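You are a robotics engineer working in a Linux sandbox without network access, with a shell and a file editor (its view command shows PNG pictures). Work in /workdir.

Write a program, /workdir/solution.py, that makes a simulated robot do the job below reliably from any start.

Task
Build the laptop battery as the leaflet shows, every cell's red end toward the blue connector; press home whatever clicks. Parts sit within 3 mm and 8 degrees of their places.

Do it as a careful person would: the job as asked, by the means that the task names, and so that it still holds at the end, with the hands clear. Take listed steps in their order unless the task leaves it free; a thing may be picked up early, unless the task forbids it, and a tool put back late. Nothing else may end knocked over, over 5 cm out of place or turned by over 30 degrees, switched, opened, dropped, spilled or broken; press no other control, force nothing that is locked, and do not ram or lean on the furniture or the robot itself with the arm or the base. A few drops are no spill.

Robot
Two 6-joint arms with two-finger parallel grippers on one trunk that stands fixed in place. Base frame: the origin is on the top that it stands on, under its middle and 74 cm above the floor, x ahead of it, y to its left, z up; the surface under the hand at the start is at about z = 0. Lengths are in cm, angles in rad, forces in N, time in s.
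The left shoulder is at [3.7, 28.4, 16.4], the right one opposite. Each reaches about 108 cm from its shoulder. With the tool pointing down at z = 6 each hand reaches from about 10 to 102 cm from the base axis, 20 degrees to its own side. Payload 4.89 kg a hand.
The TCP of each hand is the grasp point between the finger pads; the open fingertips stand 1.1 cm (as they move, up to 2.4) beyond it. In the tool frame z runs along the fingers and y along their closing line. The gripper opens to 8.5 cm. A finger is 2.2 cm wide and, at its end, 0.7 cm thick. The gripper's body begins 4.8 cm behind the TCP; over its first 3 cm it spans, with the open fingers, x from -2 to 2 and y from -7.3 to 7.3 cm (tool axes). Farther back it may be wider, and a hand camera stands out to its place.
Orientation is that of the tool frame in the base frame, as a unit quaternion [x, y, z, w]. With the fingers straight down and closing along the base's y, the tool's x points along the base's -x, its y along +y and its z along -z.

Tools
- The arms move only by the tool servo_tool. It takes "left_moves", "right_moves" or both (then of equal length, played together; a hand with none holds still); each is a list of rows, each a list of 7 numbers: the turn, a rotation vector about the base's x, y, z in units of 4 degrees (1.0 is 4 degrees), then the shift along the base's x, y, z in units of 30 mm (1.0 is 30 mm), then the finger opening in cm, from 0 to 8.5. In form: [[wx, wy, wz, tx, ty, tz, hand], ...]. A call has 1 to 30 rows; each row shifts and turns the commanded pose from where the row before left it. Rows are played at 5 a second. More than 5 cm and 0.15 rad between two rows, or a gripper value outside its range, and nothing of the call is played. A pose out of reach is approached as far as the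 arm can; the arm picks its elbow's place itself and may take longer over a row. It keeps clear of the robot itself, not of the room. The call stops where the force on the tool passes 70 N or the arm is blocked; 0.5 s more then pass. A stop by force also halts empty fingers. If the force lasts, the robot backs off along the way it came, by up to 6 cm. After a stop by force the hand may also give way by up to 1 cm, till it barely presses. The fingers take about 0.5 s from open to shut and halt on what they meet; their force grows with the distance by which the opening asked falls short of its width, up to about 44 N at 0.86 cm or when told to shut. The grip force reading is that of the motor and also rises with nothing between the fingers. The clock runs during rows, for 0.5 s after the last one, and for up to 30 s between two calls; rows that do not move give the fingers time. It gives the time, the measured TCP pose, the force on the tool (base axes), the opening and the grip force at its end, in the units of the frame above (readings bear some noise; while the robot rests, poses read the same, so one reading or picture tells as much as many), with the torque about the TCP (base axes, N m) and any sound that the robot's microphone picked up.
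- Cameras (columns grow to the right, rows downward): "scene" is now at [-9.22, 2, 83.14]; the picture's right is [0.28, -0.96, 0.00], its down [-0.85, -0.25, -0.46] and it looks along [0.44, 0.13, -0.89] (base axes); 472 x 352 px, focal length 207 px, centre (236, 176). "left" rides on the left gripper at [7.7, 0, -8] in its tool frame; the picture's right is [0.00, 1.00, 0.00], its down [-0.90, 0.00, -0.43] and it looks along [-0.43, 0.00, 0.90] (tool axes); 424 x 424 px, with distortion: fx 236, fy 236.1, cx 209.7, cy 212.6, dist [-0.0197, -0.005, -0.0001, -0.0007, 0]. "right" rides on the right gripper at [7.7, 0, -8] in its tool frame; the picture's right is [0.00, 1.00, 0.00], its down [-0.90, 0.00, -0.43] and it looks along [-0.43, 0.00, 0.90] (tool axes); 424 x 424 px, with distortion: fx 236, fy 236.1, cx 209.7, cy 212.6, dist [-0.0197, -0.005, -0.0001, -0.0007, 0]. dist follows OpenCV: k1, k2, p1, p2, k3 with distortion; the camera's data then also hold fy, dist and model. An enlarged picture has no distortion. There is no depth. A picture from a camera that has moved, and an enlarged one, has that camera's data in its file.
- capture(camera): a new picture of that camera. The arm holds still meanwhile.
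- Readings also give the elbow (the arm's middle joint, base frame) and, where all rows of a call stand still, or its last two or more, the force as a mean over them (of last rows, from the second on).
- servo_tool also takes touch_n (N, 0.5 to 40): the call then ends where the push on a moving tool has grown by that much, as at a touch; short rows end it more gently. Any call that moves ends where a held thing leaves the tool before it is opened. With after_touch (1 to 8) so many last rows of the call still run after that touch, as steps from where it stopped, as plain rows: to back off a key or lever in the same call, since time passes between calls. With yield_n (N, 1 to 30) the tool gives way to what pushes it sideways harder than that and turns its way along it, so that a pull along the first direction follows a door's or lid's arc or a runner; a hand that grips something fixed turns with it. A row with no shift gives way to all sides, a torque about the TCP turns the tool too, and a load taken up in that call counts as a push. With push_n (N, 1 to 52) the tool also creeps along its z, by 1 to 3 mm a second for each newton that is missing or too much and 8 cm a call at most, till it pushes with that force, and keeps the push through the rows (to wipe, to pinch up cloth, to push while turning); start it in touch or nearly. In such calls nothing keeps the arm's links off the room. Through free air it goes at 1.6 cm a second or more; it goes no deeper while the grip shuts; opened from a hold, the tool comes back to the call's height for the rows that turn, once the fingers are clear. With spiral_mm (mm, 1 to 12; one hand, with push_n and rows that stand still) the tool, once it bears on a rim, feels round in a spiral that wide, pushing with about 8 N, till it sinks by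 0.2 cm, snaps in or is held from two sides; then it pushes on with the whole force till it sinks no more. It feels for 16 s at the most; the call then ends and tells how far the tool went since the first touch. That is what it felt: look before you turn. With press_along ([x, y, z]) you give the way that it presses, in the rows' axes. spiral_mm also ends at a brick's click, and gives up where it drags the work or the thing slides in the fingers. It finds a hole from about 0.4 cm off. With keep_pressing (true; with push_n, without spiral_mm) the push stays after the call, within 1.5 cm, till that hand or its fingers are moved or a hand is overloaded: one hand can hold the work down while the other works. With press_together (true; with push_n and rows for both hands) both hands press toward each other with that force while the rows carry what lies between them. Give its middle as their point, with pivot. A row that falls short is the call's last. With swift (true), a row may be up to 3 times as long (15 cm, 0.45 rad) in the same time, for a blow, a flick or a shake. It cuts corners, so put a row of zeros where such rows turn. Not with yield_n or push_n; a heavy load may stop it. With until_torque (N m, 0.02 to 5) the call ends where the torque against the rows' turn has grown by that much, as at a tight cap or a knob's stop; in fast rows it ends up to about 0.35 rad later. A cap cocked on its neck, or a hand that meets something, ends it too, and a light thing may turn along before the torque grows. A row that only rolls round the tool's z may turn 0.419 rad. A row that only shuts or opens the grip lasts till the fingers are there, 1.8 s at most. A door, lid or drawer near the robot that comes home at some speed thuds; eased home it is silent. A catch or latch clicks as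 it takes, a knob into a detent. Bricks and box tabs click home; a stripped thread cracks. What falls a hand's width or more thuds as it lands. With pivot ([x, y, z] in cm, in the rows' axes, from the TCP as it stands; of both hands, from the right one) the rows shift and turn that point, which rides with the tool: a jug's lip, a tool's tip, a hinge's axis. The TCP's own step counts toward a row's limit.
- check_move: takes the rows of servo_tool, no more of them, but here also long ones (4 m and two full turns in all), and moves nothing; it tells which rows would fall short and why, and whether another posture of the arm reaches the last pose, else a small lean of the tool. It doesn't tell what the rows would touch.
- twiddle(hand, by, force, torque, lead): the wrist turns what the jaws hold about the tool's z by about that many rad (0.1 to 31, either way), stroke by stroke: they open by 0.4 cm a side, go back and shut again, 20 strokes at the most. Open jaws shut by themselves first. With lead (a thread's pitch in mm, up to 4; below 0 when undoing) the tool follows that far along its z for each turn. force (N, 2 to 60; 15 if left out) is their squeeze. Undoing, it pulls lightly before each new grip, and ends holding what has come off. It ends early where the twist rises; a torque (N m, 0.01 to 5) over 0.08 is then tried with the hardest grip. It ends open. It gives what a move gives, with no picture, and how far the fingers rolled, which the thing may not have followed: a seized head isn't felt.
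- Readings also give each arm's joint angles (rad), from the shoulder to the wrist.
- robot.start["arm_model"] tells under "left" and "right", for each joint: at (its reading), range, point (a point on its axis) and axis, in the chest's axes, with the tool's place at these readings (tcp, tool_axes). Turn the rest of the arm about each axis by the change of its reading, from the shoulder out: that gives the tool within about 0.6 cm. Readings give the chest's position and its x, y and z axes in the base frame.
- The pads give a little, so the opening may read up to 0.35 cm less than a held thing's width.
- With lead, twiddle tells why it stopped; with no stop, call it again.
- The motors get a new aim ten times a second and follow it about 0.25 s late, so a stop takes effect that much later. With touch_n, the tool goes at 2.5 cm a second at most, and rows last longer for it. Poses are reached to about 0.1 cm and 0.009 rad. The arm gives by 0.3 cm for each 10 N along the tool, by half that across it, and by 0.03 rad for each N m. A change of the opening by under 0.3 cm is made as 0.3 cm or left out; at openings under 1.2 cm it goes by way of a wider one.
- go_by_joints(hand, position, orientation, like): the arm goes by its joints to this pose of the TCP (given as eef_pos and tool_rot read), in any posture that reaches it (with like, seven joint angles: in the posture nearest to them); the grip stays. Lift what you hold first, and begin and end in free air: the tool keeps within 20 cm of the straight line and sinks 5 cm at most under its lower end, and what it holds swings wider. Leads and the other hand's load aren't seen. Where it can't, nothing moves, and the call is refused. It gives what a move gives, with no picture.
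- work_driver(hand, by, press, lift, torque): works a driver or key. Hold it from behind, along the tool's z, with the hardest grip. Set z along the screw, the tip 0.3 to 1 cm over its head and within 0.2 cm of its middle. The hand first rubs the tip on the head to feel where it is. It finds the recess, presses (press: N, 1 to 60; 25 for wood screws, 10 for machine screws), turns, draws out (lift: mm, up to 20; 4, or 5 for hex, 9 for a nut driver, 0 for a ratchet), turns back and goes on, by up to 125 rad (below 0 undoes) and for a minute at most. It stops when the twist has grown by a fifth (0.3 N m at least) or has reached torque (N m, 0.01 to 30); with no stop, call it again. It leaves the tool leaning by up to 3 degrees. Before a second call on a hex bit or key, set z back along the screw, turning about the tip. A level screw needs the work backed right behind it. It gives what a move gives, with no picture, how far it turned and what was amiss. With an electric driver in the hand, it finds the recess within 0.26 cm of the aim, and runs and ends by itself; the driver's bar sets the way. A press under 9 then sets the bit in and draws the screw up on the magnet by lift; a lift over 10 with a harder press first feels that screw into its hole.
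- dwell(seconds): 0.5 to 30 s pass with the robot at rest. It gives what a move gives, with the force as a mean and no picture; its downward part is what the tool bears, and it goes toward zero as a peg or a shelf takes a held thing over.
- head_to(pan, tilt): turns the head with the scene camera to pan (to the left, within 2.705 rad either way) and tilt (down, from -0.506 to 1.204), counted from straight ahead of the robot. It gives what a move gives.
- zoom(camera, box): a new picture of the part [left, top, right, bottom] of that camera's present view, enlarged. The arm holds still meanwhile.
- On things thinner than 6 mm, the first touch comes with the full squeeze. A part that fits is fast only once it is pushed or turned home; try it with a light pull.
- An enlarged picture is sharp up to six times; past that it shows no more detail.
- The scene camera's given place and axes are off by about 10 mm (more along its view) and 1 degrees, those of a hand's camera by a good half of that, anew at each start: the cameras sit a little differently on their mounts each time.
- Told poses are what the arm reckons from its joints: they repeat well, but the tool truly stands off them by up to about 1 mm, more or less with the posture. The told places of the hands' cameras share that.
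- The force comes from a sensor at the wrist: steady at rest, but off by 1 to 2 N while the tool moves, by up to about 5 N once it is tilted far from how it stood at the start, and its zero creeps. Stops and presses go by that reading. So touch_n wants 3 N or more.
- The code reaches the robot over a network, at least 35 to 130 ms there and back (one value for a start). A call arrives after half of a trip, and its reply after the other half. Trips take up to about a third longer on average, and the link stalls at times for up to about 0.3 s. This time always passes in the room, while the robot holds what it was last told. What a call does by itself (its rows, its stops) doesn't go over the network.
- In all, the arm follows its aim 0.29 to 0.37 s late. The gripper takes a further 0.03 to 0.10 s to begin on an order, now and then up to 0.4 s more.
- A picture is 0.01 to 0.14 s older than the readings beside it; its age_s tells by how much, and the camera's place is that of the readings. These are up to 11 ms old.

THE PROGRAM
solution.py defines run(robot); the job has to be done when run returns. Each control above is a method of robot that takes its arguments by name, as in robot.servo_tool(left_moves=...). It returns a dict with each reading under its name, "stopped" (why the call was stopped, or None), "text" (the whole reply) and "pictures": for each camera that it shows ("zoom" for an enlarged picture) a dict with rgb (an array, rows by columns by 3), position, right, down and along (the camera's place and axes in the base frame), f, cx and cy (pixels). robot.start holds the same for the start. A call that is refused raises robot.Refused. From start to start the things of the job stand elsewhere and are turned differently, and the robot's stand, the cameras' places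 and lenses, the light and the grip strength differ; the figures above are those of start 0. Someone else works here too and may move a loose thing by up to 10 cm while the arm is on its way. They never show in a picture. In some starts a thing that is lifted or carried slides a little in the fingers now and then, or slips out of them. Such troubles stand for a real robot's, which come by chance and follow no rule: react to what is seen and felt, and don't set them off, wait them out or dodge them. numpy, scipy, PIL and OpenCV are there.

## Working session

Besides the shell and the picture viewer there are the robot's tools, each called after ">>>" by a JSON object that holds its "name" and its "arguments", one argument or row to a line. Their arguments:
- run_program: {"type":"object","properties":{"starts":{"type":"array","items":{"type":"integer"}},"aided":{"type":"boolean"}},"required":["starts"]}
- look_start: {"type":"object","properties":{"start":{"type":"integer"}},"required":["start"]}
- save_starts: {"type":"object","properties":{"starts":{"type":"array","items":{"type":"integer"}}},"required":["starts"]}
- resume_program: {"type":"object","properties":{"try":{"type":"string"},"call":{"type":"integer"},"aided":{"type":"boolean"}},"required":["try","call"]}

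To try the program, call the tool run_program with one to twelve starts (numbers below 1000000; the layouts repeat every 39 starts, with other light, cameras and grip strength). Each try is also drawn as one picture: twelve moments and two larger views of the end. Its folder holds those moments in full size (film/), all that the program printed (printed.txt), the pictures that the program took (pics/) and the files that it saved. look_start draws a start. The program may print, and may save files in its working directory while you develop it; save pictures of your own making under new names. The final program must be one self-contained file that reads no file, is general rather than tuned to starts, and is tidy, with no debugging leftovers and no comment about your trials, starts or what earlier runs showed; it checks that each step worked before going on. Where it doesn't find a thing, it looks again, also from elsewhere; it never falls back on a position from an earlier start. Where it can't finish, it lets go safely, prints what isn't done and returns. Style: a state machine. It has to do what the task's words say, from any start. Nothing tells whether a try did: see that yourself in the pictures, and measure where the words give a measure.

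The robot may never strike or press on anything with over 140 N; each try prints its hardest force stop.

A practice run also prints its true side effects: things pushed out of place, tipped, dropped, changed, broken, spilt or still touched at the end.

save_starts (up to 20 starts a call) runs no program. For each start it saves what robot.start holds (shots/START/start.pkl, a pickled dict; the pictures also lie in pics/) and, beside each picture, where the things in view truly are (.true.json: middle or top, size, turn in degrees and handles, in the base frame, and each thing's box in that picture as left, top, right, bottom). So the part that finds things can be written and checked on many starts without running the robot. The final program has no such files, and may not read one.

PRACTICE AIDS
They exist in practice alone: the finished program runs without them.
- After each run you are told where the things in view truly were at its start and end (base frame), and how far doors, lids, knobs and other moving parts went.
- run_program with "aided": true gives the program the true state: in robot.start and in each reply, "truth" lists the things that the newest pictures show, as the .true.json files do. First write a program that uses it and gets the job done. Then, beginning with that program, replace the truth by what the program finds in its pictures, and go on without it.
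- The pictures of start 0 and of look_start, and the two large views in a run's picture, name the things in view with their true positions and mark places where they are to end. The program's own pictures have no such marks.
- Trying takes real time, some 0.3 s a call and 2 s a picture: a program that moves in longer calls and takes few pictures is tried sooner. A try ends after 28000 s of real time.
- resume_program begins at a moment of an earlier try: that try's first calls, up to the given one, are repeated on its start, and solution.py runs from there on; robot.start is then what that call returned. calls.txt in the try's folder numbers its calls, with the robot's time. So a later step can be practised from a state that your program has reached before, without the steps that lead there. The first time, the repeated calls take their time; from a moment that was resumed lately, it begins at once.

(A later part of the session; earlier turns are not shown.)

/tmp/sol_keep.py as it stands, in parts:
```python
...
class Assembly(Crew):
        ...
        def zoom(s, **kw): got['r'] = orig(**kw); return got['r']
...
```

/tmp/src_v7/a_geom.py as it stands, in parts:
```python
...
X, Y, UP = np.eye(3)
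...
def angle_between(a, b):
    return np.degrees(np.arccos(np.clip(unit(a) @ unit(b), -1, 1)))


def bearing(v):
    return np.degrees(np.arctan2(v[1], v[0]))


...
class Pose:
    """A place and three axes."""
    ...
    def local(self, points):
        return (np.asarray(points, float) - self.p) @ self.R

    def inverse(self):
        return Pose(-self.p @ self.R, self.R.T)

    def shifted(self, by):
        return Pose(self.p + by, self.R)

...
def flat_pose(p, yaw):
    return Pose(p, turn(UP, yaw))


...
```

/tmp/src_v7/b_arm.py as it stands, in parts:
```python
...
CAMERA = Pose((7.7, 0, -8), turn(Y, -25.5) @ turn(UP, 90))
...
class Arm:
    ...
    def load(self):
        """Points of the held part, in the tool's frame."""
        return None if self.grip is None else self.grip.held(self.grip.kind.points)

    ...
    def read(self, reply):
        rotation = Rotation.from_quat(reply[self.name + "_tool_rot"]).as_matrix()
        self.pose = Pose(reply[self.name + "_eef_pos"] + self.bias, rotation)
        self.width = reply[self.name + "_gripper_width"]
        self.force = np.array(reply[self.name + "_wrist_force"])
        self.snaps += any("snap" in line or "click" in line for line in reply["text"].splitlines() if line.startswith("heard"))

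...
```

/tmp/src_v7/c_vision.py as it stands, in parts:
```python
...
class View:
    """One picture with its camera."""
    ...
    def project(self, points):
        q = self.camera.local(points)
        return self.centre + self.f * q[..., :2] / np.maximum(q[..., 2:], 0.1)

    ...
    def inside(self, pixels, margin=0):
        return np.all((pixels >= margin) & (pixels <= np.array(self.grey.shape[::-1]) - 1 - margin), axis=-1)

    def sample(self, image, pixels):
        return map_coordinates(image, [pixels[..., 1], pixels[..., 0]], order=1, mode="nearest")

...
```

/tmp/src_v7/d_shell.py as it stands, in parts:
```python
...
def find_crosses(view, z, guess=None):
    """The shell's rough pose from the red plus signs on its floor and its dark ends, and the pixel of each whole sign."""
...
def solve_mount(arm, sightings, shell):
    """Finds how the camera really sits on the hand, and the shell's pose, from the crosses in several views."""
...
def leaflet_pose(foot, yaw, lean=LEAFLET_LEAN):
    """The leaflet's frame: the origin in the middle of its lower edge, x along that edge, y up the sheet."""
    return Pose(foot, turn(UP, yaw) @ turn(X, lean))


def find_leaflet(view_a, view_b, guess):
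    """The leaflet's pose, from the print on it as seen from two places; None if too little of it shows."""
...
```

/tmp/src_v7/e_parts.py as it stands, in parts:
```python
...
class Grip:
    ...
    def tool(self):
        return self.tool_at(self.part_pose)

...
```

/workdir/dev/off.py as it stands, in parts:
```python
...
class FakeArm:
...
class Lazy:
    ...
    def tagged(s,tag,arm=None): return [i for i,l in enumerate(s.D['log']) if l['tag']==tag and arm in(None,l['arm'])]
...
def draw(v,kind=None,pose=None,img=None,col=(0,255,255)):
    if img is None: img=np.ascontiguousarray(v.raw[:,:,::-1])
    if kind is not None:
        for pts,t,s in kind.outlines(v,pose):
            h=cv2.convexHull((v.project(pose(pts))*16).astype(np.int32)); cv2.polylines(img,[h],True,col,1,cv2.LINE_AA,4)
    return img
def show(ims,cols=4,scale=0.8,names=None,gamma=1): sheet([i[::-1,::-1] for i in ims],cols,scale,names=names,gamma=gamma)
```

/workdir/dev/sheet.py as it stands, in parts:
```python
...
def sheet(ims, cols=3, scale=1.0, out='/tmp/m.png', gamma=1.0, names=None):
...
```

>>> {"name": "run_program", "arguments": {
  "starts": [22,26],
  "aided": true
}}

```text
start 22: the program ran to its end; ended at 956 s after 1077 calls; force stops 0; side effects: none; picture: runs/032_start22/film.png
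truly, at the start (base frame, cm): green battery cell middle [31.8, 21.9, 1.9], turned 39.0 degrees; green battery cell middle [36.8, 35.4, 1.9], turned 140.0 degrees; green battery cell middle [40.5, 25.0, 1.9], turned -62.0 degrees; cell clamp middle [31.5, -12.5, 2.0], turned -82.0 degrees; cell clamp middle [31.5, -17.7, 2.0], turned -100.0 degrees; cell clamp middle [31.5, -22.9, 2.0], turned -86.0 degrees; connector block middle [33.1, -9.3, 1.6], turned 103.0 degrees; thermal fuse middle [50.4, -20.0, 0.4], turned -82.0 degrees; upper battery shell middle [39.5, 5.5, 1.8], turned -90.0 degrees; battery leaflet middle [56.0, 4.6, 13.3], turned -89.0 degrees; lower battery shell middle [29.8, 5.5, 2.2], turned -90.0 degrees; grey job board middle [30.3, 5.5, 1.0], turned -90.0 degrees; orange cloth middle [28.8, -53.1, 1.7], its own corners [[26.4, -49.2, 0.1], [21.1, -56.9, 0.3], [31.8, -61.6, 0.1], [39.6, -44.0, 0.1]], 29% lying open
truly, at the end (base frame, cm): contact plate middle [29.6, 9.8, 2.1], turned -90.0 degrees; contact plate middle [29.6, 2.9, 2.1], turned -90.0 degrees; contact plate middle [29.6, -3.9, 2.1], turned -90.0 degrees; green battery cell middle [28.5, 6.4, 2.1], turned -90.0 degrees; green battery cell middle [8.9, -2.2, 0.9], turned -114.0 degrees; green battery cell middle [30.7, -0.5, 2.1], turned -90.0 degrees; green battery cell middle [30.8, 13.2, 2.1], turned -90.0 degrees; green battery cell middle [28.5, 13.2, 2.1], turned -90.0 degrees; green battery cell middle [30.8, 6.4, 2.1], turned -90.0 degrees; protection board middle [21.8, 5.5, 2.0], turned -90.0 degrees; cell clamp middle [31.5, -12.5, 2.0], turned -82.0 degrees; cell clamp middle [31.5, -17.7, 2.0], turned -100.0 degrees; cell clamp middle [31.5, -22.9, 2.0],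 turned -86.0 degrees; connector block middle [33.1, -9.3, 1.6], turned 7.0 degrees; thermal fuse middle [50.4, -20.0, 0.4], turned -82.0 degrees; upper battery shell middle [39.5, 5.5, 1.8], turned -90.0 degrees
real 894 s | 8 seen, off: [] | 2 notes: The cell at (6.0, -1.4) cm from the shell's middle could not be put in | Not done: cell at (6.0, -1.4) cm from the shell's middle; thermal fuse

start 26: the program ran to its end; ended at 1190 s after 933 calls; force stops 0; side effects: none; picture: runs/032_start26/film.png
truly, at the start (base frame, cm): green battery cell middle [53.1, 36.6, 0.9], turned 115.0 degrees; green battery cell middle [34.4, 27.3, 2.1], turned -97.0 degrees; connector block middle [41.7, -11.6, 1.6], turned 112.0 degrees; thermal fuse middle [40.2, -23.8, 1.4], turned -74.0 degrees; upper battery shell middle [39.5, 5.5, 1.8], turned -90.0 degrees; battery leaflet middle [56.5, 3.5, 13.3], turned -87.0 degrees; lower battery shell middle [29.8, 5.5, 2.2], turned -90.0 degrees; grey job board middle [30.3, 5.5, 1.0], turned -90.0 degrees
truly, at the end (base frame, cm): green battery cell middle [28.5, -0.4, 2.1], turned -90.0 degrees; green battery cell middle [30.7, -0.4, 2.1], turned -90.0 degrees; connector block middle [30.5, -5.3, 2.5], turned -90.0 degrees; upper battery shell middle [29.9, 5.5, 2.8], turned -90.0 degrees
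real 1219 s | 15 seen, off: [] | 3 notes: pick: the cell seems to have moved | The cell clamp is not where it was expected. | The battery is built.
```

```bash
cd /workdir && grep -A3 "take_stock" runs/032_start22/trace.txt | head -3 | cut -c1-200; grep "leaflet" -A1 runs/032_start22/trace.txt | cut -c1-600;  tail -45 runs/032_start22/trace.txt | cut -c1-200 | grep -v FINAL; echo; grep "leaflet" -A1 runs/032_start26/trace.txt | cut -c1-600; grep -n "cell \[ 5.97 -1.35\]" -A40 runs/032_start26/trace.txt | cut -c1-200 | head -70
```

```text
[take_stock] t=55 call=55 
   take_in v19 {'plate': 4, 'cell': 6, 'board': 1, 'clamp': 2, 'shell': 1}
   take_in v21 {'cell': 6, 'board': 1, 'shell': 1}
   leaflet [45.94  4.23  0.02] 43.0 clutter [array([ 31.13, -47.29,   2.02])] offset [ 0.02 -0.06  0.11]
    fuse [ 24.4 -12.4   1.4] 179; ector [33.1 -9.6  1.6] 89; clamp [ 31.6 -12.5   2. ] -82; plate [ 23.3 -23.4   1.8] 90; plate [ 23.3 -19.6   1.8] 90; plate [ 23.3 -15.8   1.8] 89; plate [ 23.3 -12.    1.8] 89; clamp [ 31.5 -17.7   2. ] -100; clamp [ 31.5 -22.9   2. ] -86; shell [39.5  5.5  1.9] -89;  fuse [ 50.4 -20.    0.4] 2; board [21.7  6.1  2. ] 90; cell [17.6 29.3  1.7] 83; cell [31.8 21.8  2. ] 38; cell [36.8 35.3  2.1] 139; cell [40.5 24.9  1.8] -61; cell [18.5 37.1  1.8] -120
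   take_in v125 {' fuse': -1, 'ector': -1, 'shell': -1}
   plan left None 11.3s
   recognise cell v[127, 128] #227 sup 0.75 [ 8.94 -2.2   0.96] y-114.7 t0.0 R2[0. 0. 1.] T[8.9, -2.2, 0.9] y-114 t137
   take_in v127 {' fuse': -1, 'ector': -1, 'shell': -1}
   plan right None 10.2s
[clear_way] t=779 call=759 
[nudge] t=779 call=759 
[examine] t=779 call=771 cell [ 5.97 -1.35]
   recognise cell v[129, 130] #231 sup 0.73 [ 8.94 -2.23  0.93] y-114.4 t0.0 R2[ 0. -0.  1.] T[8.9, -2.2, 0.9] y-114 t137
   take_in v129 {' fuse': -1, 'ector': -1, 'shell': -1}
   plan left None 10.4s
   recognise cell v[131, 132] #235 sup 0.70 [ 8.95 -2.19  0.96] y-114.5 t0.0 R2[ 0. -0.  1.] T[8.9, -2.2, 0.9] y-114 t137
   take_in v131 {' fuse': -1, 'ector': -1, 'shell': -1}
   plan right None 10.7s
[clear_way] t=830 call=859 
[nudge] t=830 call=859 
[examine] t=830 call=871 cell [ 5.97 -1.35]
   recognise cell v[133, 134] #239 sup 0.78 [ 8.94 -2.2   0.96] y-114.4 t0.0 R2[0. 0. 1.] T[8.9, -2.2, 0.9] y-114 t137
   take_in v133 {' fuse': -1, 'ector': -1, 'shell': -1}
   plan left None 10.5s
   recognise cell v[135, 136] #243 sup 0.74 [ 8.93 -2.21  0.95] y-114.6 t0.0 R2[0. 0. 1.] T[8.9, -2.2, 0.9] y-114 t137
   take_in v135 {' fuse': -1, 'ector': -1, 'shell': -1}
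   plan right None 9.5s
[clear_way] t=885 call=959 
[nudge] t=885 call=959 
[examine] t=885 call=971 cell [ 5.97 -1.35]
   recognise cell v[137, 138] #247 sup 0.76 [ 8.95 -2.21  0.91] y-114.4 t0.0 R2[ 0. -0.  1.] T[8.9, -2.2, 0.9] y-114 t137
   take_in v137 {' fuse': -1, 'ector': -1, 'shell': -1}
   plan left None 9.5s
   recognise cell v[139, 140] #251 sup 0.68 [ 8.93 -2.2   0.96] y-114.5 t0.0 R2[-0. -0.  1.] T[8.9, -2.2, 0.9] y-114 t137
   take_in v139 {' fuse': -1, 'ector': -1, 'shell': -1}
   plan right None 11.4s
[clear_way] t=939 call=1063 
[nudge] t=939 call=1063 
The cell at (6.0, -1.4) cm from the shell's middle could not be put in.
[leave] t=939 call=1075 
Not done: cell at (6.0, -1.4) cm from the shell's middle; thermal fuse at (10.9, -1.6) cm from the shell's middle; connector at (10.9, 0.6) cm from the shell's middle; protection board at (-0.9, 2.4) 

   leaflet [46.51  2.87  0.04] 43.0 clutter [array([ 31.22, -47.36,   2.04])] offset [ 0.11 -0.11  0.07]
   plate [ 23.3 -12.1   1.8] 90; clamp [25.2  3.5  2. ] -6; clamp [ 31.6 -12.6   2. ] -82; plate [ 23.3 -23.5   1.8] 89; plate [ 23.3 -19.7   1.8] 90; plate [ 23.3 -15.9   1.8] 90; clamp [ 31.6 -23.    2. ] -85; clamp [ 31.5 -17.8   2. ] -100; shell [39.4  5.4  2. ] -89;  fuse [ 40.2 -23.9   1.4] 2; ector [ 41.7 -11.6   1.6] 40; board [21.8  5.8  2. ] 89; cell [22.8 23.6  1.9] 90; cell [24.9 33.1  2.2] -95; cell [28.2 23.6  2. ] -90; cell [34.4 27.2  2.2] -96; cell [31.1 36.2  2.1] 47; cell [53.3 36.4  0.8] 114
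191:[examine] t=570 call=445 cell [ 5.97 -1.35]
192-   shell v97 [29.84  5.45  1.04] y-89.91 d[-0.04  0.05] [29.8, 5.5, 2.2]
193-   recognise cell v[99, 100] #194 sup 0.77 [53.17 36.51  0.92] y114.7 t0.0 R2[0. 0. 1.] T[53.1, 36.6, 0.9] y115 t79
194-   take_in v99 {'clamp': -1}
195-   plan left fit cost 0.0 open 2.90 roll 105 z[-0.  0. -1.] 0.7s
196-[pick] t=583 call=458 
197-   #196 cell v[101] sup 0.72 [53.13 36.47  0.92] y114.6 t0.0 d[-0.04 -0.04 -0.  ] w[-0.  -0.  -0.2] T[53.1, 36.6, 0.9] y115 t79
198-   take w 1.80 (1.80) F [-0.5 -0.5  1.1]
199-[insert] t=599 call=467 
200-   #197 cell v[102] sup 0.69 [28.55 -0.51  5.52] y-90.0 t0.8 d[-0.01 -0.01 -0.  ] w[-0.   1.   0.2] T[28.6, -0.4, 5.5] y-90 t79
201-   #198 cell v[102] sup 0.70 [28.55 -0.49  5.57] y-90.0 t1.4 d[ 0.02 -0.01 -0.05] w[-0.   1.7  0.2] T[28.6, -0.4, 5.5] y-90 t79
202-   HOLD cell truth-expected (tool axes) [ 0.13  0.09 -0.04] tilt 79; taken [ 0.02  0.04 -0.06]
203-   feel (4,) free left [-0.06  0.02  0.04] F [-1.1 -0.1  0.4] w 1.8  in shell [-0.01 -0.06  1.14]
204-[press] t=622 call=480 
205-   feel (5,) touch left [-0.04  0.02  0.72] F [-1.4  0.2  1.9] w 0.0 
206-   heights [0.02] snapped False
207-[check] t=628 call=484 
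208-[inspect] t=628 call=484 
209-   shell v103 [29.84  5.42  1.04] y-89.84 d[0.03 0.  ] [29.8, 5.5, 2.2]
210-   standing act plate v[105] #208 sup 0.85 [29.6  -4.07  2.13] y-90.3 t5.5 R2[-0.1 -0.   1. ] T[29.6, -4.0, 2.1] y-90 t7
211-   plan right fit cost 0.0 open 5.60 roll 51 z[-0.   0.1 -1. ] 0.6s
212-[straighten] t=642 call=498 
213-   feel (5,) free left [-0.03 -0.04 -0.03] F [-0.2  0.  -0.2] w 5.65 
214-   take w 4.55 (4.60) F [ 0.  -0.2  0.1]
215-[inspect] t=658 call=506 
216-   shell v106 [29.85  5.4   1.04] y-89.84 d[0.02 0.01] [29.9, 5.5, 2.2]
217-   standing act plate v[108] #218 sup 0.81 [29.6  -3.98  2.11] y-89.8 t0.3 R2[-0.01 -0.    1.  ] T[29.6, -4.0, 2.1] y-90 t0
218-[examine] t=666 call=515 thermal fuse [10.88 -1.59]
219-   recognise rmal fuse v[109, 110, 111] #229 sup 0.85 [ 40.2  -23.88   1.41] y106.1 t90.0 R2[-0. -1. -0.] T[40.2, -23.8, 1.4] y-74 t90
220-   take_in v109 {'clamp': -1}
221-   plan right move cost 10.0 open 2.10 roll 8 z[ 0. -0. -1.] 1.0s
222-[pick] t=675 call=525 
223-   #230 rmal fuse v[112] sup 0.99 [ 40.2  -23.87   1.4 ] y106.2 t90.0 d[-0.01  0.01 -0.  ] w[-0.  -0.   0.1] T[40.2, -23.8, 1.4] y-74 t90
224-   take w 1.20 (1.20) F [-0.1  0.3 -0.3]
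225-[set_aside] t=686 call=532 
226-   spots 73 failures 0
227-   take_in v113 {'clamp': -1}
228-   feel (4,) touch left [0.   0.04 0.45] F [0.2 0.6 0. ] w 1.2 
229-[examine] t=699 call=540 thermal fuse [10.88 -1.59]
230-   recognise rmal fuse v[114, 115, 116] #239 sup 0.88 [ 40.31 -19.55   1.39] y179.3 t90.0 R2[-0. -1. -0.] T[40.3, -19.5, 1.4] y-1 t90
231-   take_in v114 {'clamp': -1}
```

```bash
cd /workdir && ls runs/031_start26/pics | grep png | head -40 | tr '\n' ' '; ls runs/031_start26/pics | grep png | wc -l; cat runs/031_start26/pics/$(ls runs/031_start26/pics | grep json | sed -n 20p); cat dev/sheet.py; cat dev/log.py; sed -n 430,520p runs/031_start26/calls.txt | awk '{print $1,$2,$4}' | tr '\n' ';'
```

```text
000_left.png 000_right.png 000_scene.png 005_zoom.png 006_zoom.png 007_zoom.png 015_zoom.png 018_zoom.png 022_zoom.png 025_zoom.png 028_zoom.png 034_zoom.png 037_zoom.png 043_zoom.png 047_zoom.png 051_zoom.png 055_zoom.png 058_zoom.png 064_zoom.png 067_zoom.png 068_zoom.png 072_zoom.png 073_zoom.png 077_zoom.png 078_zoom.png 081_zoom.png 082_zoom.png 083_zoom.png 084_zoom.png 104_zoom.png 107_zoom.png 111_zoom.png 114_zoom.png 120_zoom.png 124_zoom.png 136_zoom.png 151_zoom.png 154_zoom.png 157_zoom.png 160_zoom.png 169
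{"position": [29.3, 18.81, 20.7], "right": [0.9999, 0.0094, -0.0037], "down": [0.0094, -0.7257, 0.688], "along": [0.0038, -0.688, -0.7257], "f": 453.1, "cx": 207.8, "cy": 272.1, "age_s": 0.04}import sys,cv2,glob,numpy as np
def sheet(ims, cols=3, scale=1.0, out='/tmp/m.png', gamma=1.0, names=None):
    ims=[cv2.resize(i,None,fx=scale,fy=scale,interpolation=cv2.INTER_CUBIC if scale>1 else cv2.INTER_AREA) for i in ims]
    H=max(i.shape[0] for i in ims); W=max(i.shape[1] for i in ims)
    rows=(len(ims)+cols-1)//cols
    m=np.zeros((rows*H,cols*W,3),np.uint8)
    for k,i in enumerate(ims):
        if gamma!=1: i=(255*(i/255.)**gamma).astype(np.uint8)
        i=np.ascontiguousarray(i)
        if names: cv2.putText(i,str(names[k]),(3,14),0,0.5,(0,255,255),1)
        m[k//cols*H:k//cols*H+i.shape[0],k%cols*W:k%cols*W+i.shape[1]]=i
    cv2.imwrite(out,m)
if __name__=='__main__':
    import argparse
    a=argparse.ArgumentParser(); a.add_argument('f',nargs='+'); a.add_argument('-c',type=int,default=3); a.add_argument('-s',type=float,default=1); a.add_argument('-g',type=float,default=1); a.add_argument('-o',default='/tmp/m.png'); a.add_argument('-r',action='store_true')
    a=a.parse_args()
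    ims=[cv2.imread(f) for f in a.f]
    if a.r: ims=[i[::-1,::-1] for i in ims]
    sheet(ims,a.c,a.s,a.o,a.g,[f.split('/')[-1][:-4] for f in a.f])


# ======== dev logging
import pickle, time
np.set_printoptions(precision=2, suppress=True, linewidth=220)
LOG = []; TAG = ['']; TRUTH = [[]]; NOW = [0]
_snap = Arm.snap
def snap(self, target=None, field=None):
    robot = self.robot; orig = robot.zoom; got = {}
    class P:
        def __getattr__(s, k): return getattr(robot, k)
        def zoom(s, **kw): got['r'] = orig(**kw); return got['r']
    self.robot = P()
    try: v = _snap(self, target, field)
    finally: self.robot = robot
    r = got['r']; TRUTH[0] = r.get('truth', []); pic = dict(r['pictures']['zoom'])
    v.index = len(LOG)
    LOG.append(dict(tag=TAG[0], arm=self.name, pic=pic, tool=(self.pose.p, self.pose.R), width=self.width, truth=TRUTH[0], target=target, bias=self.bias, offset=self.offset,
                    mount=(self.mount.p, self.mount.R), white=self.white))
    return v
Arm.snap = snap
def save(**kw): pickle.dump(dict(log=LOG, **kw), open('log.pkl', 'wb'))
430 551.2 check_move;431 552.5 servo_tool;432 556.0 servo_tool;433 557.6 servo_tool;434 557.7 check_move;435 561.2 servo_tool;436 561.3 zoom;437 561.5 check_move;438 563.6 servo_tool;439 563.7 zoom;440 564.2 check_move;441 567.9 servo_tool;442 568.0 zoom;443 568.2 check_move;444 570.1 servo_tool;445 570.2 zoom;446 572.6 check_move;447 574.1 servo_tool;448 574.2 zoom;449 575.6 servo_tool;450 578.1 servo_tool;451 579.4 servo_tool;452 581.3 servo_tool;453 582.6 servo_tool;454 588.0 servo_tool;455 589.1 servo_tool;456 590.5 servo_tool;457 592.0 servo_tool;458 593.5 servo_tool;459 594.9 servo_tool;460 597.2 servo_tool;461 597.4 check_move;462 600.9 servo_tool;463 601.0 zoom;464 601.2 check_move;465 603.3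 servo_tool;466 603.4 zoom;467 603.7 check_move;468 607.0 servo_tool;469 608.1 servo_tool;470 609.2 servo_tool;471 609.3 zoom;472 609.5 check_move;473 611.8 servo_tool;474 611.9 zoom;475 614.4 check_move;476 619.7 servo_tool;477 619.8 zoom;478 621.1 servo_tool;479 623.8 servo_tool;480 625.1 servo_tool;481 626.8 servo_tool;482 628.1 servo_tool;483 633.2 servo_tool;484 634.3 servo_tool;485 635.6 servo_tool;486 637.1 servo_tool;487 638.6 servo_tool;488 640.0 servo_tool;489 642.3 servo_tool;490 642.5 check_move;491 648.4 servo_tool;492 648.5 zoom;493 648.7 check_move;494 650.6 servo_tool;495 650.7 zoom;496 651.0 check_move;497 654.3 servo_tool;498 654.4 zoom;499 654.6 check_move;500 656.9 servo_tool;501 657.0 zoom;502 659.5 check_move;503 665.2 servo_tool;504 665.3 zoom;505 666.6 servo_tool;506 669.1 servo_tool;507 670.5 servo_tool;508 672.2 servo_tool;509 673.5 servo_tool;510 678.3 servo_tool;511 679.4 servo_tool;512 681.2 servo_tool;513 682.7 servo_tool;514 684.2 servo_tool;515 685.5 servo_tool;516 687.8 servo_tool;517 688.0 check_move;518 693.9 servo_tool;519 694.0 zoom;520 694.2 check_move;
```

```bash
cd /workdir && P=runs/031_start26/pics; python3 dev/sheet.py $P/067_zoom.png $P/072_zoom.png $P/077_zoom.png $P/081_zoom.png $P/082_zoom.png $P/083_zoom.png $P/084_zoom.png $P/442_zoom.png $P/445_zoom.png $P/448_zoom.png $P/463_zoom.png $P/477_zoom.png -c 4 -s 0.75 -r; for i in 067 072 077 081 083 442 445 448 463 477; do cat $P/${i}_zoom.json; echo; done; sed -n 60,86p runs/031_start26/calls.txt | awk '{print $1,$2,$4}' | tr '\n' ';'
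```

```text
{"position": [29.3, 18.81, 20.7], "right": [0.9999, 0.0094, -0.0037], "down": [0.0094, -0.7257, 0.688], "along": [0.0038, -0.688, -0.7257], "f": 453.1, "cx": 207.8, "cy": 272.1, "age_s": 0.04}
{"position": [21.92, 13.61, 34.81], "right": [-0.0015, 1.0, -0.0045], "down": [0.8356, 0.0037, 0.5495], "along": [0.5495, -0.003, -0.8356], "f": 223.3, "cx": 208.8, "cy": 212.5, "age_s": 0.049}
{"position": [21.92, -1.35, 34.84], "right": [-0.0007, 1.0, -0.0041], "down": [0.8357, 0.0028, 0.5491], "along": [0.5491, -0.0031, -0.8357], "f": 223.3, "cx": 208.8, "cy": 212.5, "age_s": 0.043}
{"position": [29.3, -29.37, 50.85], "right": [-0.0037, 1.0, 0.001], "down": [0.9532, 0.0032, 0.3024], "along": [0.3024, 0.0021, -0.9532], "f": 456.3, "cx": -7.6, "cy": 325.4, "age_s": 0.029}
{"position": [29.45, 32.38, 51.0], "right": [0.0026, 1.0, 0.0011], "down": [0.9531, -0.0028, 0.3027], "along": [0.3027, 0.0003, -0.9531], "f": 449.2, "cx": 378.4, "cy": 327.5, "age_s": 0.032}





60 61.0 zoom;61 61.1 check_move;62 64.4 servo_tool;63 64.5 zoom;64 64.6 zoom;65 64.8 check_move;66 66.5 servo_tool;67 66.6 zoom;68 66.7 zoom;69 66.9 check_move;70 69.4 servo_tool;71 69.5 zoom;72 69.6 zoom;73 69.8 zoom;74 70.1 zoom;75 70.3 check_move;76 73.9 servo_tool;77 77.5 servo_tool;78 79.2 servo_tool;79 79.4 check_move;80 82.9 servo_tool;81 83.1 check_move;82 86.6 servo_tool;83 87.7 servo_tool;84 88.8 servo_tool;85 92.1 servo_tool;86 93.6 servo_tool;[ WARN:0@0.052] global loadsave.cpp:275 findDecoder imread_('runs/031_start26/pics/442_zoom.png'): can't open/read file: check file path/integrity
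[ WARN:0@0.053] global loadsave.cpp:275 findDecoder imread_('runs/031_start26/pics/445_zoom.png'): can't open/read file: check file path/integrity
[ WARN:0@0.053] global loadsave.cpp:275 findDecoder imread_('runs/031_start26/pics/448_zoom.png'): can't open/read file: check file path/integrity
[ WARN:0@0.053] global loadsave.cpp:275 findDecoder imread_('runs/031_start26/pics/463_zoom.png'): can't open/read file: check file path/integrity
[ WARN:0@0.053] global loadsave.cpp:275 findDecoder imread_('runs/031_start26/pics/477_zoom.png'): can't open/read file: check file path/integrity
Traceback (most recent call last):
  File "/workdir/dev/sheet.py", line 18, in <module>
    if a.r: ims=[i[::-1,::-1] for i in ims]
                 ~^^^^^^^^^^^
TypeError: 'NoneType' object is not subscriptable
cat: runs/031_start26/pics/442_zoom.json: No such file or directory
cat: runs/031_start26/pics/445_zoom.json: No such file or directory
cat: runs/031_start26/pics/448_zoom.json: No such file or directory
cat: runs/031_start26/pics/463_zoom.json: No such file or directory
cat: runs/031_start26/pics/477_zoom.json: No such file or directory
```

View /tmp/m.png

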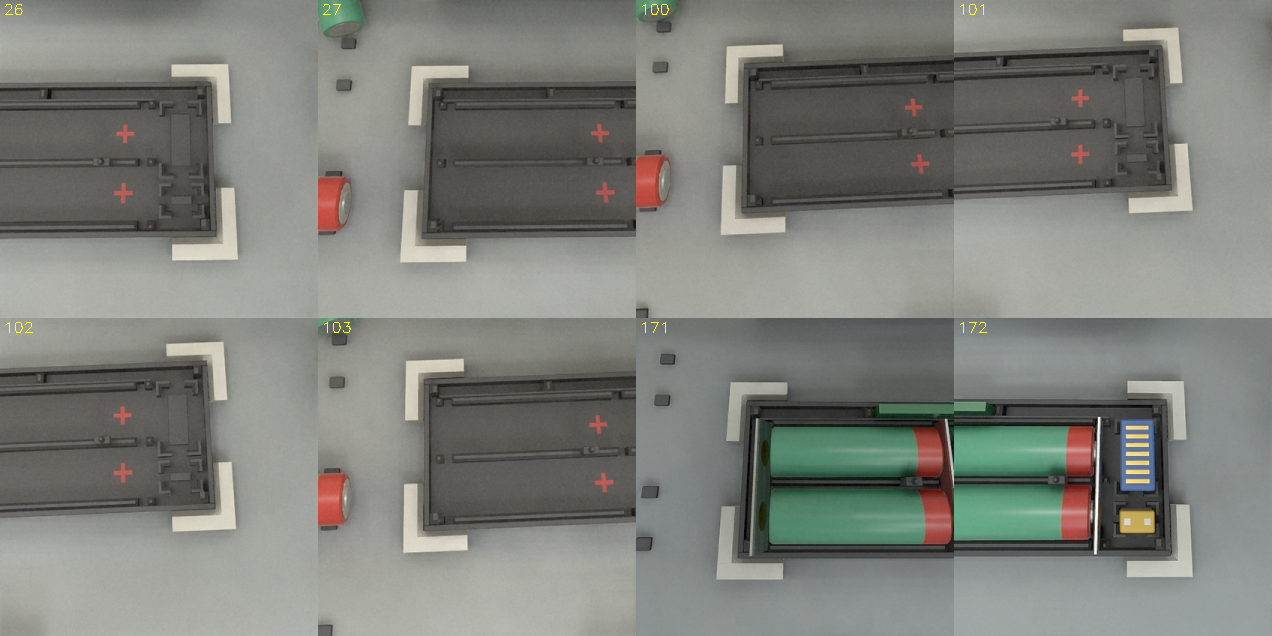

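```bash
cd /workdir && python3 - <<'E'
import glob,json
fs=sorted(glob.glob('runs/031_start26/pics/*zoom.json'),key=lambda f:int(f.split('/')[-1].split('_')[0]))
for i,f in enumerate(fs):
    j=json.load(open(f))
    if 16<i<27 or 92<i<112: print(i,f.split('/')[-1],j['position'],j['along'],j['f'])
E
```

```text
17 068_zoom.json [29.31, 18.83, 20.73] [0.004, -0.6879, -0.7258] 223.3
18 072_zoom.json [21.92, 13.61, 34.81] [0.5495, -0.003, -0.8356] 223.3
19 073_zoom.json [21.92, 13.61, 34.81] [0.5495, -0.0031, -0.8356] 643.9
20 077_zoom.json [21.92, -1.35, 34.84] [0.5491, -0.0031, -0.8357] 223.3
21 078_zoom.json [21.93, -1.35, 34.84] [0.5492, -0.0034, -0.8357] 653.0
22 081_zoom.json [29.3, -29.37, 50.85] [0.3024, 0.0021, -0.9532] 456.3
23 082_zoom.json [29.3, -29.36, 50.85] [0.3022, 0.0016, -0.9532] 466.0
24 083_zoom.json [29.45, 32.38, 51.0] [0.3027, 0.0003, -0.9531] 449.2
25 084_zoom.json [29.45, 32.38, 51.0] [0.3027, 0.0003, -0.9531] 450.7
26 104_zoom.json [28.56, -4.37, 20.9] [0.385, -0.0103, -0.9228] 643.5
93 484_zoom.json [28.76, -4.57, 20.94] [0.3858, -0.0012, -0.9226] 595.4
94 487_zoom.json [45.31, 40.96, 25.67] [0.5534, -0.3152, -0.771] 726.6
95 490_zoom.json [46.01, 48.87, 13.2] [0.2996, -0.5155, -0.8029] 535.0
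96 493_zoom.json [47.44, 48.61, 9.26] [0.36, -0.7619, -0.5385] 640.7
97 509_zoom.json [28.87, 15.49, 21.01] [0.3848, 0.0029, -0.9229] 599.7
98 512_zoom.json [28.81, -4.58, 20.98] [0.384, 0.0025, -0.9233] 598.7
99 517_zoom.json [44.13, 36.48, 25.99] [0.6369, -0.0049, -0.771] 849.4
100 521_zoom.json [42.47, 47.31, 22.67] [0.2687, -0.2814, -0.9212] 887.1
101 524_zoom.json [51.68, 38.56, 17.49] [0.1224, -0.2513, -0.9601] 673.1
102 540_zoom.json [28.86, 15.42, 21.04] [0.3804, -0.0014, -0.9248] 600.9
103 543_zoom.json [28.78, -4.53, 21.04] [0.3802, -0.0011, -0.9249] 601.5
104 546_zoom.json [43.74, 36.43, 26.0] [0.6342, 0.0017, -0.7732] 850.7
105 549_zoom.json [42.68, 46.49, 13.47] [0.423, -0.4177, -0.8041] 628.3
106 552_zoom.json [51.72, 38.67, 17.58] [0.1168, -0.2611, -0.9582] 677.8
107 568_zoom.json [28.81, 15.41, 21.14] [0.3864, 0.0021, -0.9223] 602.5
108 571_zoom.json [28.72, -4.68, 21.03] [0.3857, 0.0024, -0.9226] 601.9
109 576_zoom.json [43.66, 36.32, 26.03] [0.6371, 0.0013, -0.7708] 849.4
110 579_zoom.json [43.86, 47.65, 13.45] [0.3662, -0.472, -0.8019] 626.2
111 582_zoom.json [51.71, 38.73, 17.53] [0.1189, -0.2566, -0.9592] 677.0
```

```bash
cd /workdir && cat > dev/raw.py <<'E'
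"""views from the pictures of a run of the final program"""
exec(open('/workdir/dev/off.py').read())
import json
def raw(run,n,arm,width=8.5):
    j=json.load(open(f'/workdir/runs/{run}/pics/{n:03d}_zoom.json')); pic={k:np.array(v) if isinstance(v,list) else v for k,v in j.items()}
    pic['rgb']=cv2.imread(f'/workdir/runs/{run}/pics/{n:03d}_zoom.png')[:,:,::-1].copy()
    arm.pose=Pose(pic['position'],np.column_stack([pic[k] for k in('right','down','along')]))@CAMERA.inverse(); arm.width=width
    v=View(pic,arm); v.raw=pic['rgb']; return v
def numbers(run): return sorted(int(f.split('/')[-1].split('_')[0]) for f in glob.glob(f'/workdir/runs/{run}/pics/*zoom.json'))
E
python3 - <<'E'
exec(open('/workdir/dev/raw.py').read())
run='031_start26'; arm=FakeArm('right')
board=flat_pose((29.8,5.5,1),-90)
raw(run,5,arm)
N=numbers(run); print(N[:18])
S=[]
for n in N[10:17]:
    v=raw(run,n,arm); S.append((v,find_crosses(v,1.2,board)[1])); print(n,v.told.p,len(S[-1][1]))
shell,err=solve_mount(arm,S,board); print(shell.p,err)
a,b=raw(run,72,arm),raw(run,77,arm)
L=find_leaflet(a,b,leaflet_pose(board((2,17,-1)),-90)); print(L.p,bearing(L.R[:,0]),angle_between(L.R[:,2],UP))
ims=[]
for v in (a,b):
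    im=draw(v); cv2.polylines(im,[v.project(L([(-21,0,0),(21,0,0),(21,31,0),(-21,31,0)])).astype(np.int32)],True,(0,0,255)); ims.append(im)
show(ims,2,1.5)
E
```

```text
[5, 6, 7, 15, 18, 22, 25, 28, 34, 37, 43, 47, 51, 55, 58, 64, 67, 68]
43 [29.67 -9.37 20.73] 6
47 [29.49  7.39 20.14] 6
51 [28.05 12.76 23.3 ] 6
55 [28.46  4.67 33.37] 6
58 [27.97 -3.28 23.29] 6
64 [29.53  2.03 20.04] 6
67 [29.3  18.81 20.7 ] 6
[29.69  5.55  0.96] 0.006942879815609657
[45.92 14.4  -0.  ] -87.12362935409074 60.0277709051554
```

View /tmp/m.png

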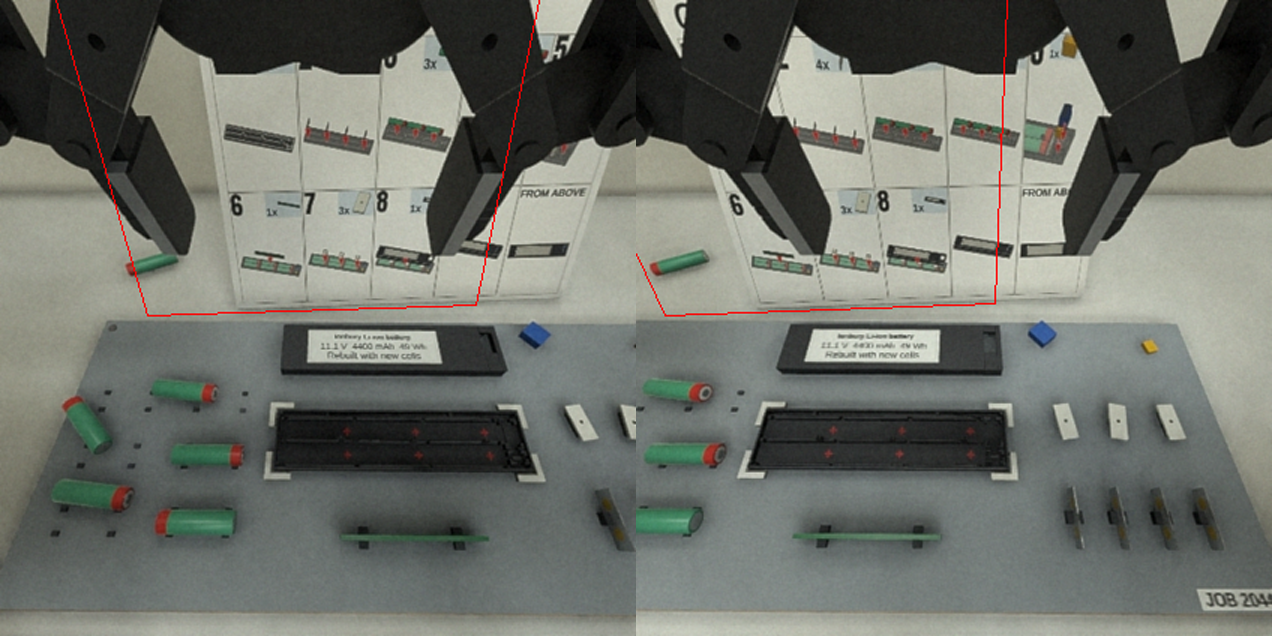

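```bash
cd /workdir && cat > dev/leaf.py <<'E'
exec(open('/workdir/dev/raw.py').read())
def pairs():
    for d in sorted(glob.glob('/workdir/runs/0[23]*_start*')):
        run=d.split('/')[-1]
        if run[:3]<'024': continue
        try: D,arms,V=load(run)
        except Exception: continue
        I=V.tagged('take_stock')
        if len(I)<4: continue
        T=[t for l in D['log'] for t in l['truth'] if 'leaflet' in t['name']]
        S=[t for l in D['log'][:I[0]] for t in l['truth'] if 'lower battery' in t['name']]
        if T and S: yield run,V[I[0]],V[I[2]],T[0],flat_pose((*S[0]['centre'][:2],1),-90)
E
python3 - <<'E'
exec(open('/workdir/dev/leaf.py').read())
out=[]
for run,a,b,T,board in pairs():
    out.append((run,T,board.p,[dict(pic=dict(rgb=v.raw,position=v.told.p,right=v.told.R[:,0],down=v.told.R[:,1],along=v.told.R[:,2],f=v.f,cx=v.centre[0],cy=v.centre[1]),tool=(v.tool.p,v.tool.R),white=v.arm.white,mount=(v.arm.mount.p,v.arm.mount.R)) for v in (a,b)]))
TR={20:(56.8,7.0,-87),21:(56.3,5.5,-90),22:(56,4.6,-89),23:(62.5,11.7,-89),24:(61.4,-2.2,-87),25:(62.7,11.2,-90),26:(56.5,3.5,-87),27:(62.1,12.4,-88)}
SH={20:(29.8,5.5),21:(29.8,5.5),22:(29.8,5.5),23:(34.8,10.5),24:(34.8,5.5),25:(34.8,10.5),26:(29.8,5.5),27:(34.8,10.5)}
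for s in TR:
    run='031_start%d'%s; arm=FakeArm('right'); board=flat_pose((*SH[s],1),-90); N=numbers(run); raw(run,N[1],arm)
    vs=[raw(run,n,arm) for n in N[:30]]
    k=[i for i,v in enumerate(vs) if abs(v.told.p[2]-34.8)<0.6 and v.f<300 and abs(v.told.R[2,2]+0.835)<0.02]
    S=[(v,find_crosses(v,1.2,board)[1]) for v in vs[k[0]-8:k[0]-1]]
    shell,err=solve_mount(arm,S,board); print(s,k,shell.p,err)
    out.append((run,dict(centre=[*TR[s][:2],13.3],yaw=TR[s][2]),board.p,[dict(pic=dict(rgb=v.raw,position=v.told.p,right=v.told.R[:,0],down=v.told.R[:,1],along=v.told.R[:,2],f=v.f,cx=v.centre[0],cy=v.centre[1]),tool=((v.told@CAMERA.inverse()).p,(v.told@CAMERA.inverse()).R),white=arm.white,mount=(arm.mount.p,arm.mount.R)) for v in (vs[k[0]],vs[k[1]])]))
pickle.dump(out,open('/tmp/leaf.pkl','wb')); print(len(out))
E
cat >> dev/leaf.py <<'E'
def cases():
    for run,T,bp,vs in pickle.load(open('/tmp/leaf.pkl','rb')):
        V=[]
        for d in vs:
            a=FakeArm('right'); a.pose=Pose(*d['tool']); a.width=8.5; a.white=d['white']; a.mount=Pose(*d['mount']); v=View(d['pic'],a); v.raw=d['pic']['rgb']; V.append(v)
        yield run,V[0],V[1],T,flat_pose(bp,-90)
E
python3 - <<'E'
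exec(open('/workdir/dev/leaf.py').read())
ims=[]
for run,a,b,T,board in cases():
    if run not in('031_start26','031_start24','030_start89'): continue
    L=find_leaflet(a,b,leaflet_pose(board((2,17,-1)),-90)); L=L.shifted(L.R[:,0]*L.local(T['centre'])[0])
    xs,ys=np.meshgrid(np.arange(-32,32,0.1),np.arange(22,-3,-0.1))
    for v in(a,b):
        px=v.project(L(np.dstack([xs,ys,0*xs]))); g=v.sample(v.grey,px)*v.inside(px)*(1-0.5*v.sample(v.blind,px))
        ims.append(cv2.cvtColor(np.clip(g*300,0,255).astype(np.uint8),cv2.COLOR_GRAY2BGR))
sheet(ims,2,1)
E
```

```text
20 [18, 20] [29.8   5.55  0.99] 0.010328747925962129
21 [18, 20] [29.72  5.47  0.9 ] 0.00648239116748893
22 [18, 20] [29.77  5.54  0.97] 0.007358918549983165
23 [18, 20] [34.88 10.42  0.94] 0.013040986818502435
24 [18, 20] [34.97  5.46  0.92] 0.011583717626189333
25 [18, 20] [34.86 10.59  0.96] 0.007888399457833945
26 [18, 20] [29.69  5.55  0.96] 0.006884793185841998
27 [18, 20] [34.89 10.5   1.01] 0.013873355719282068
55
```

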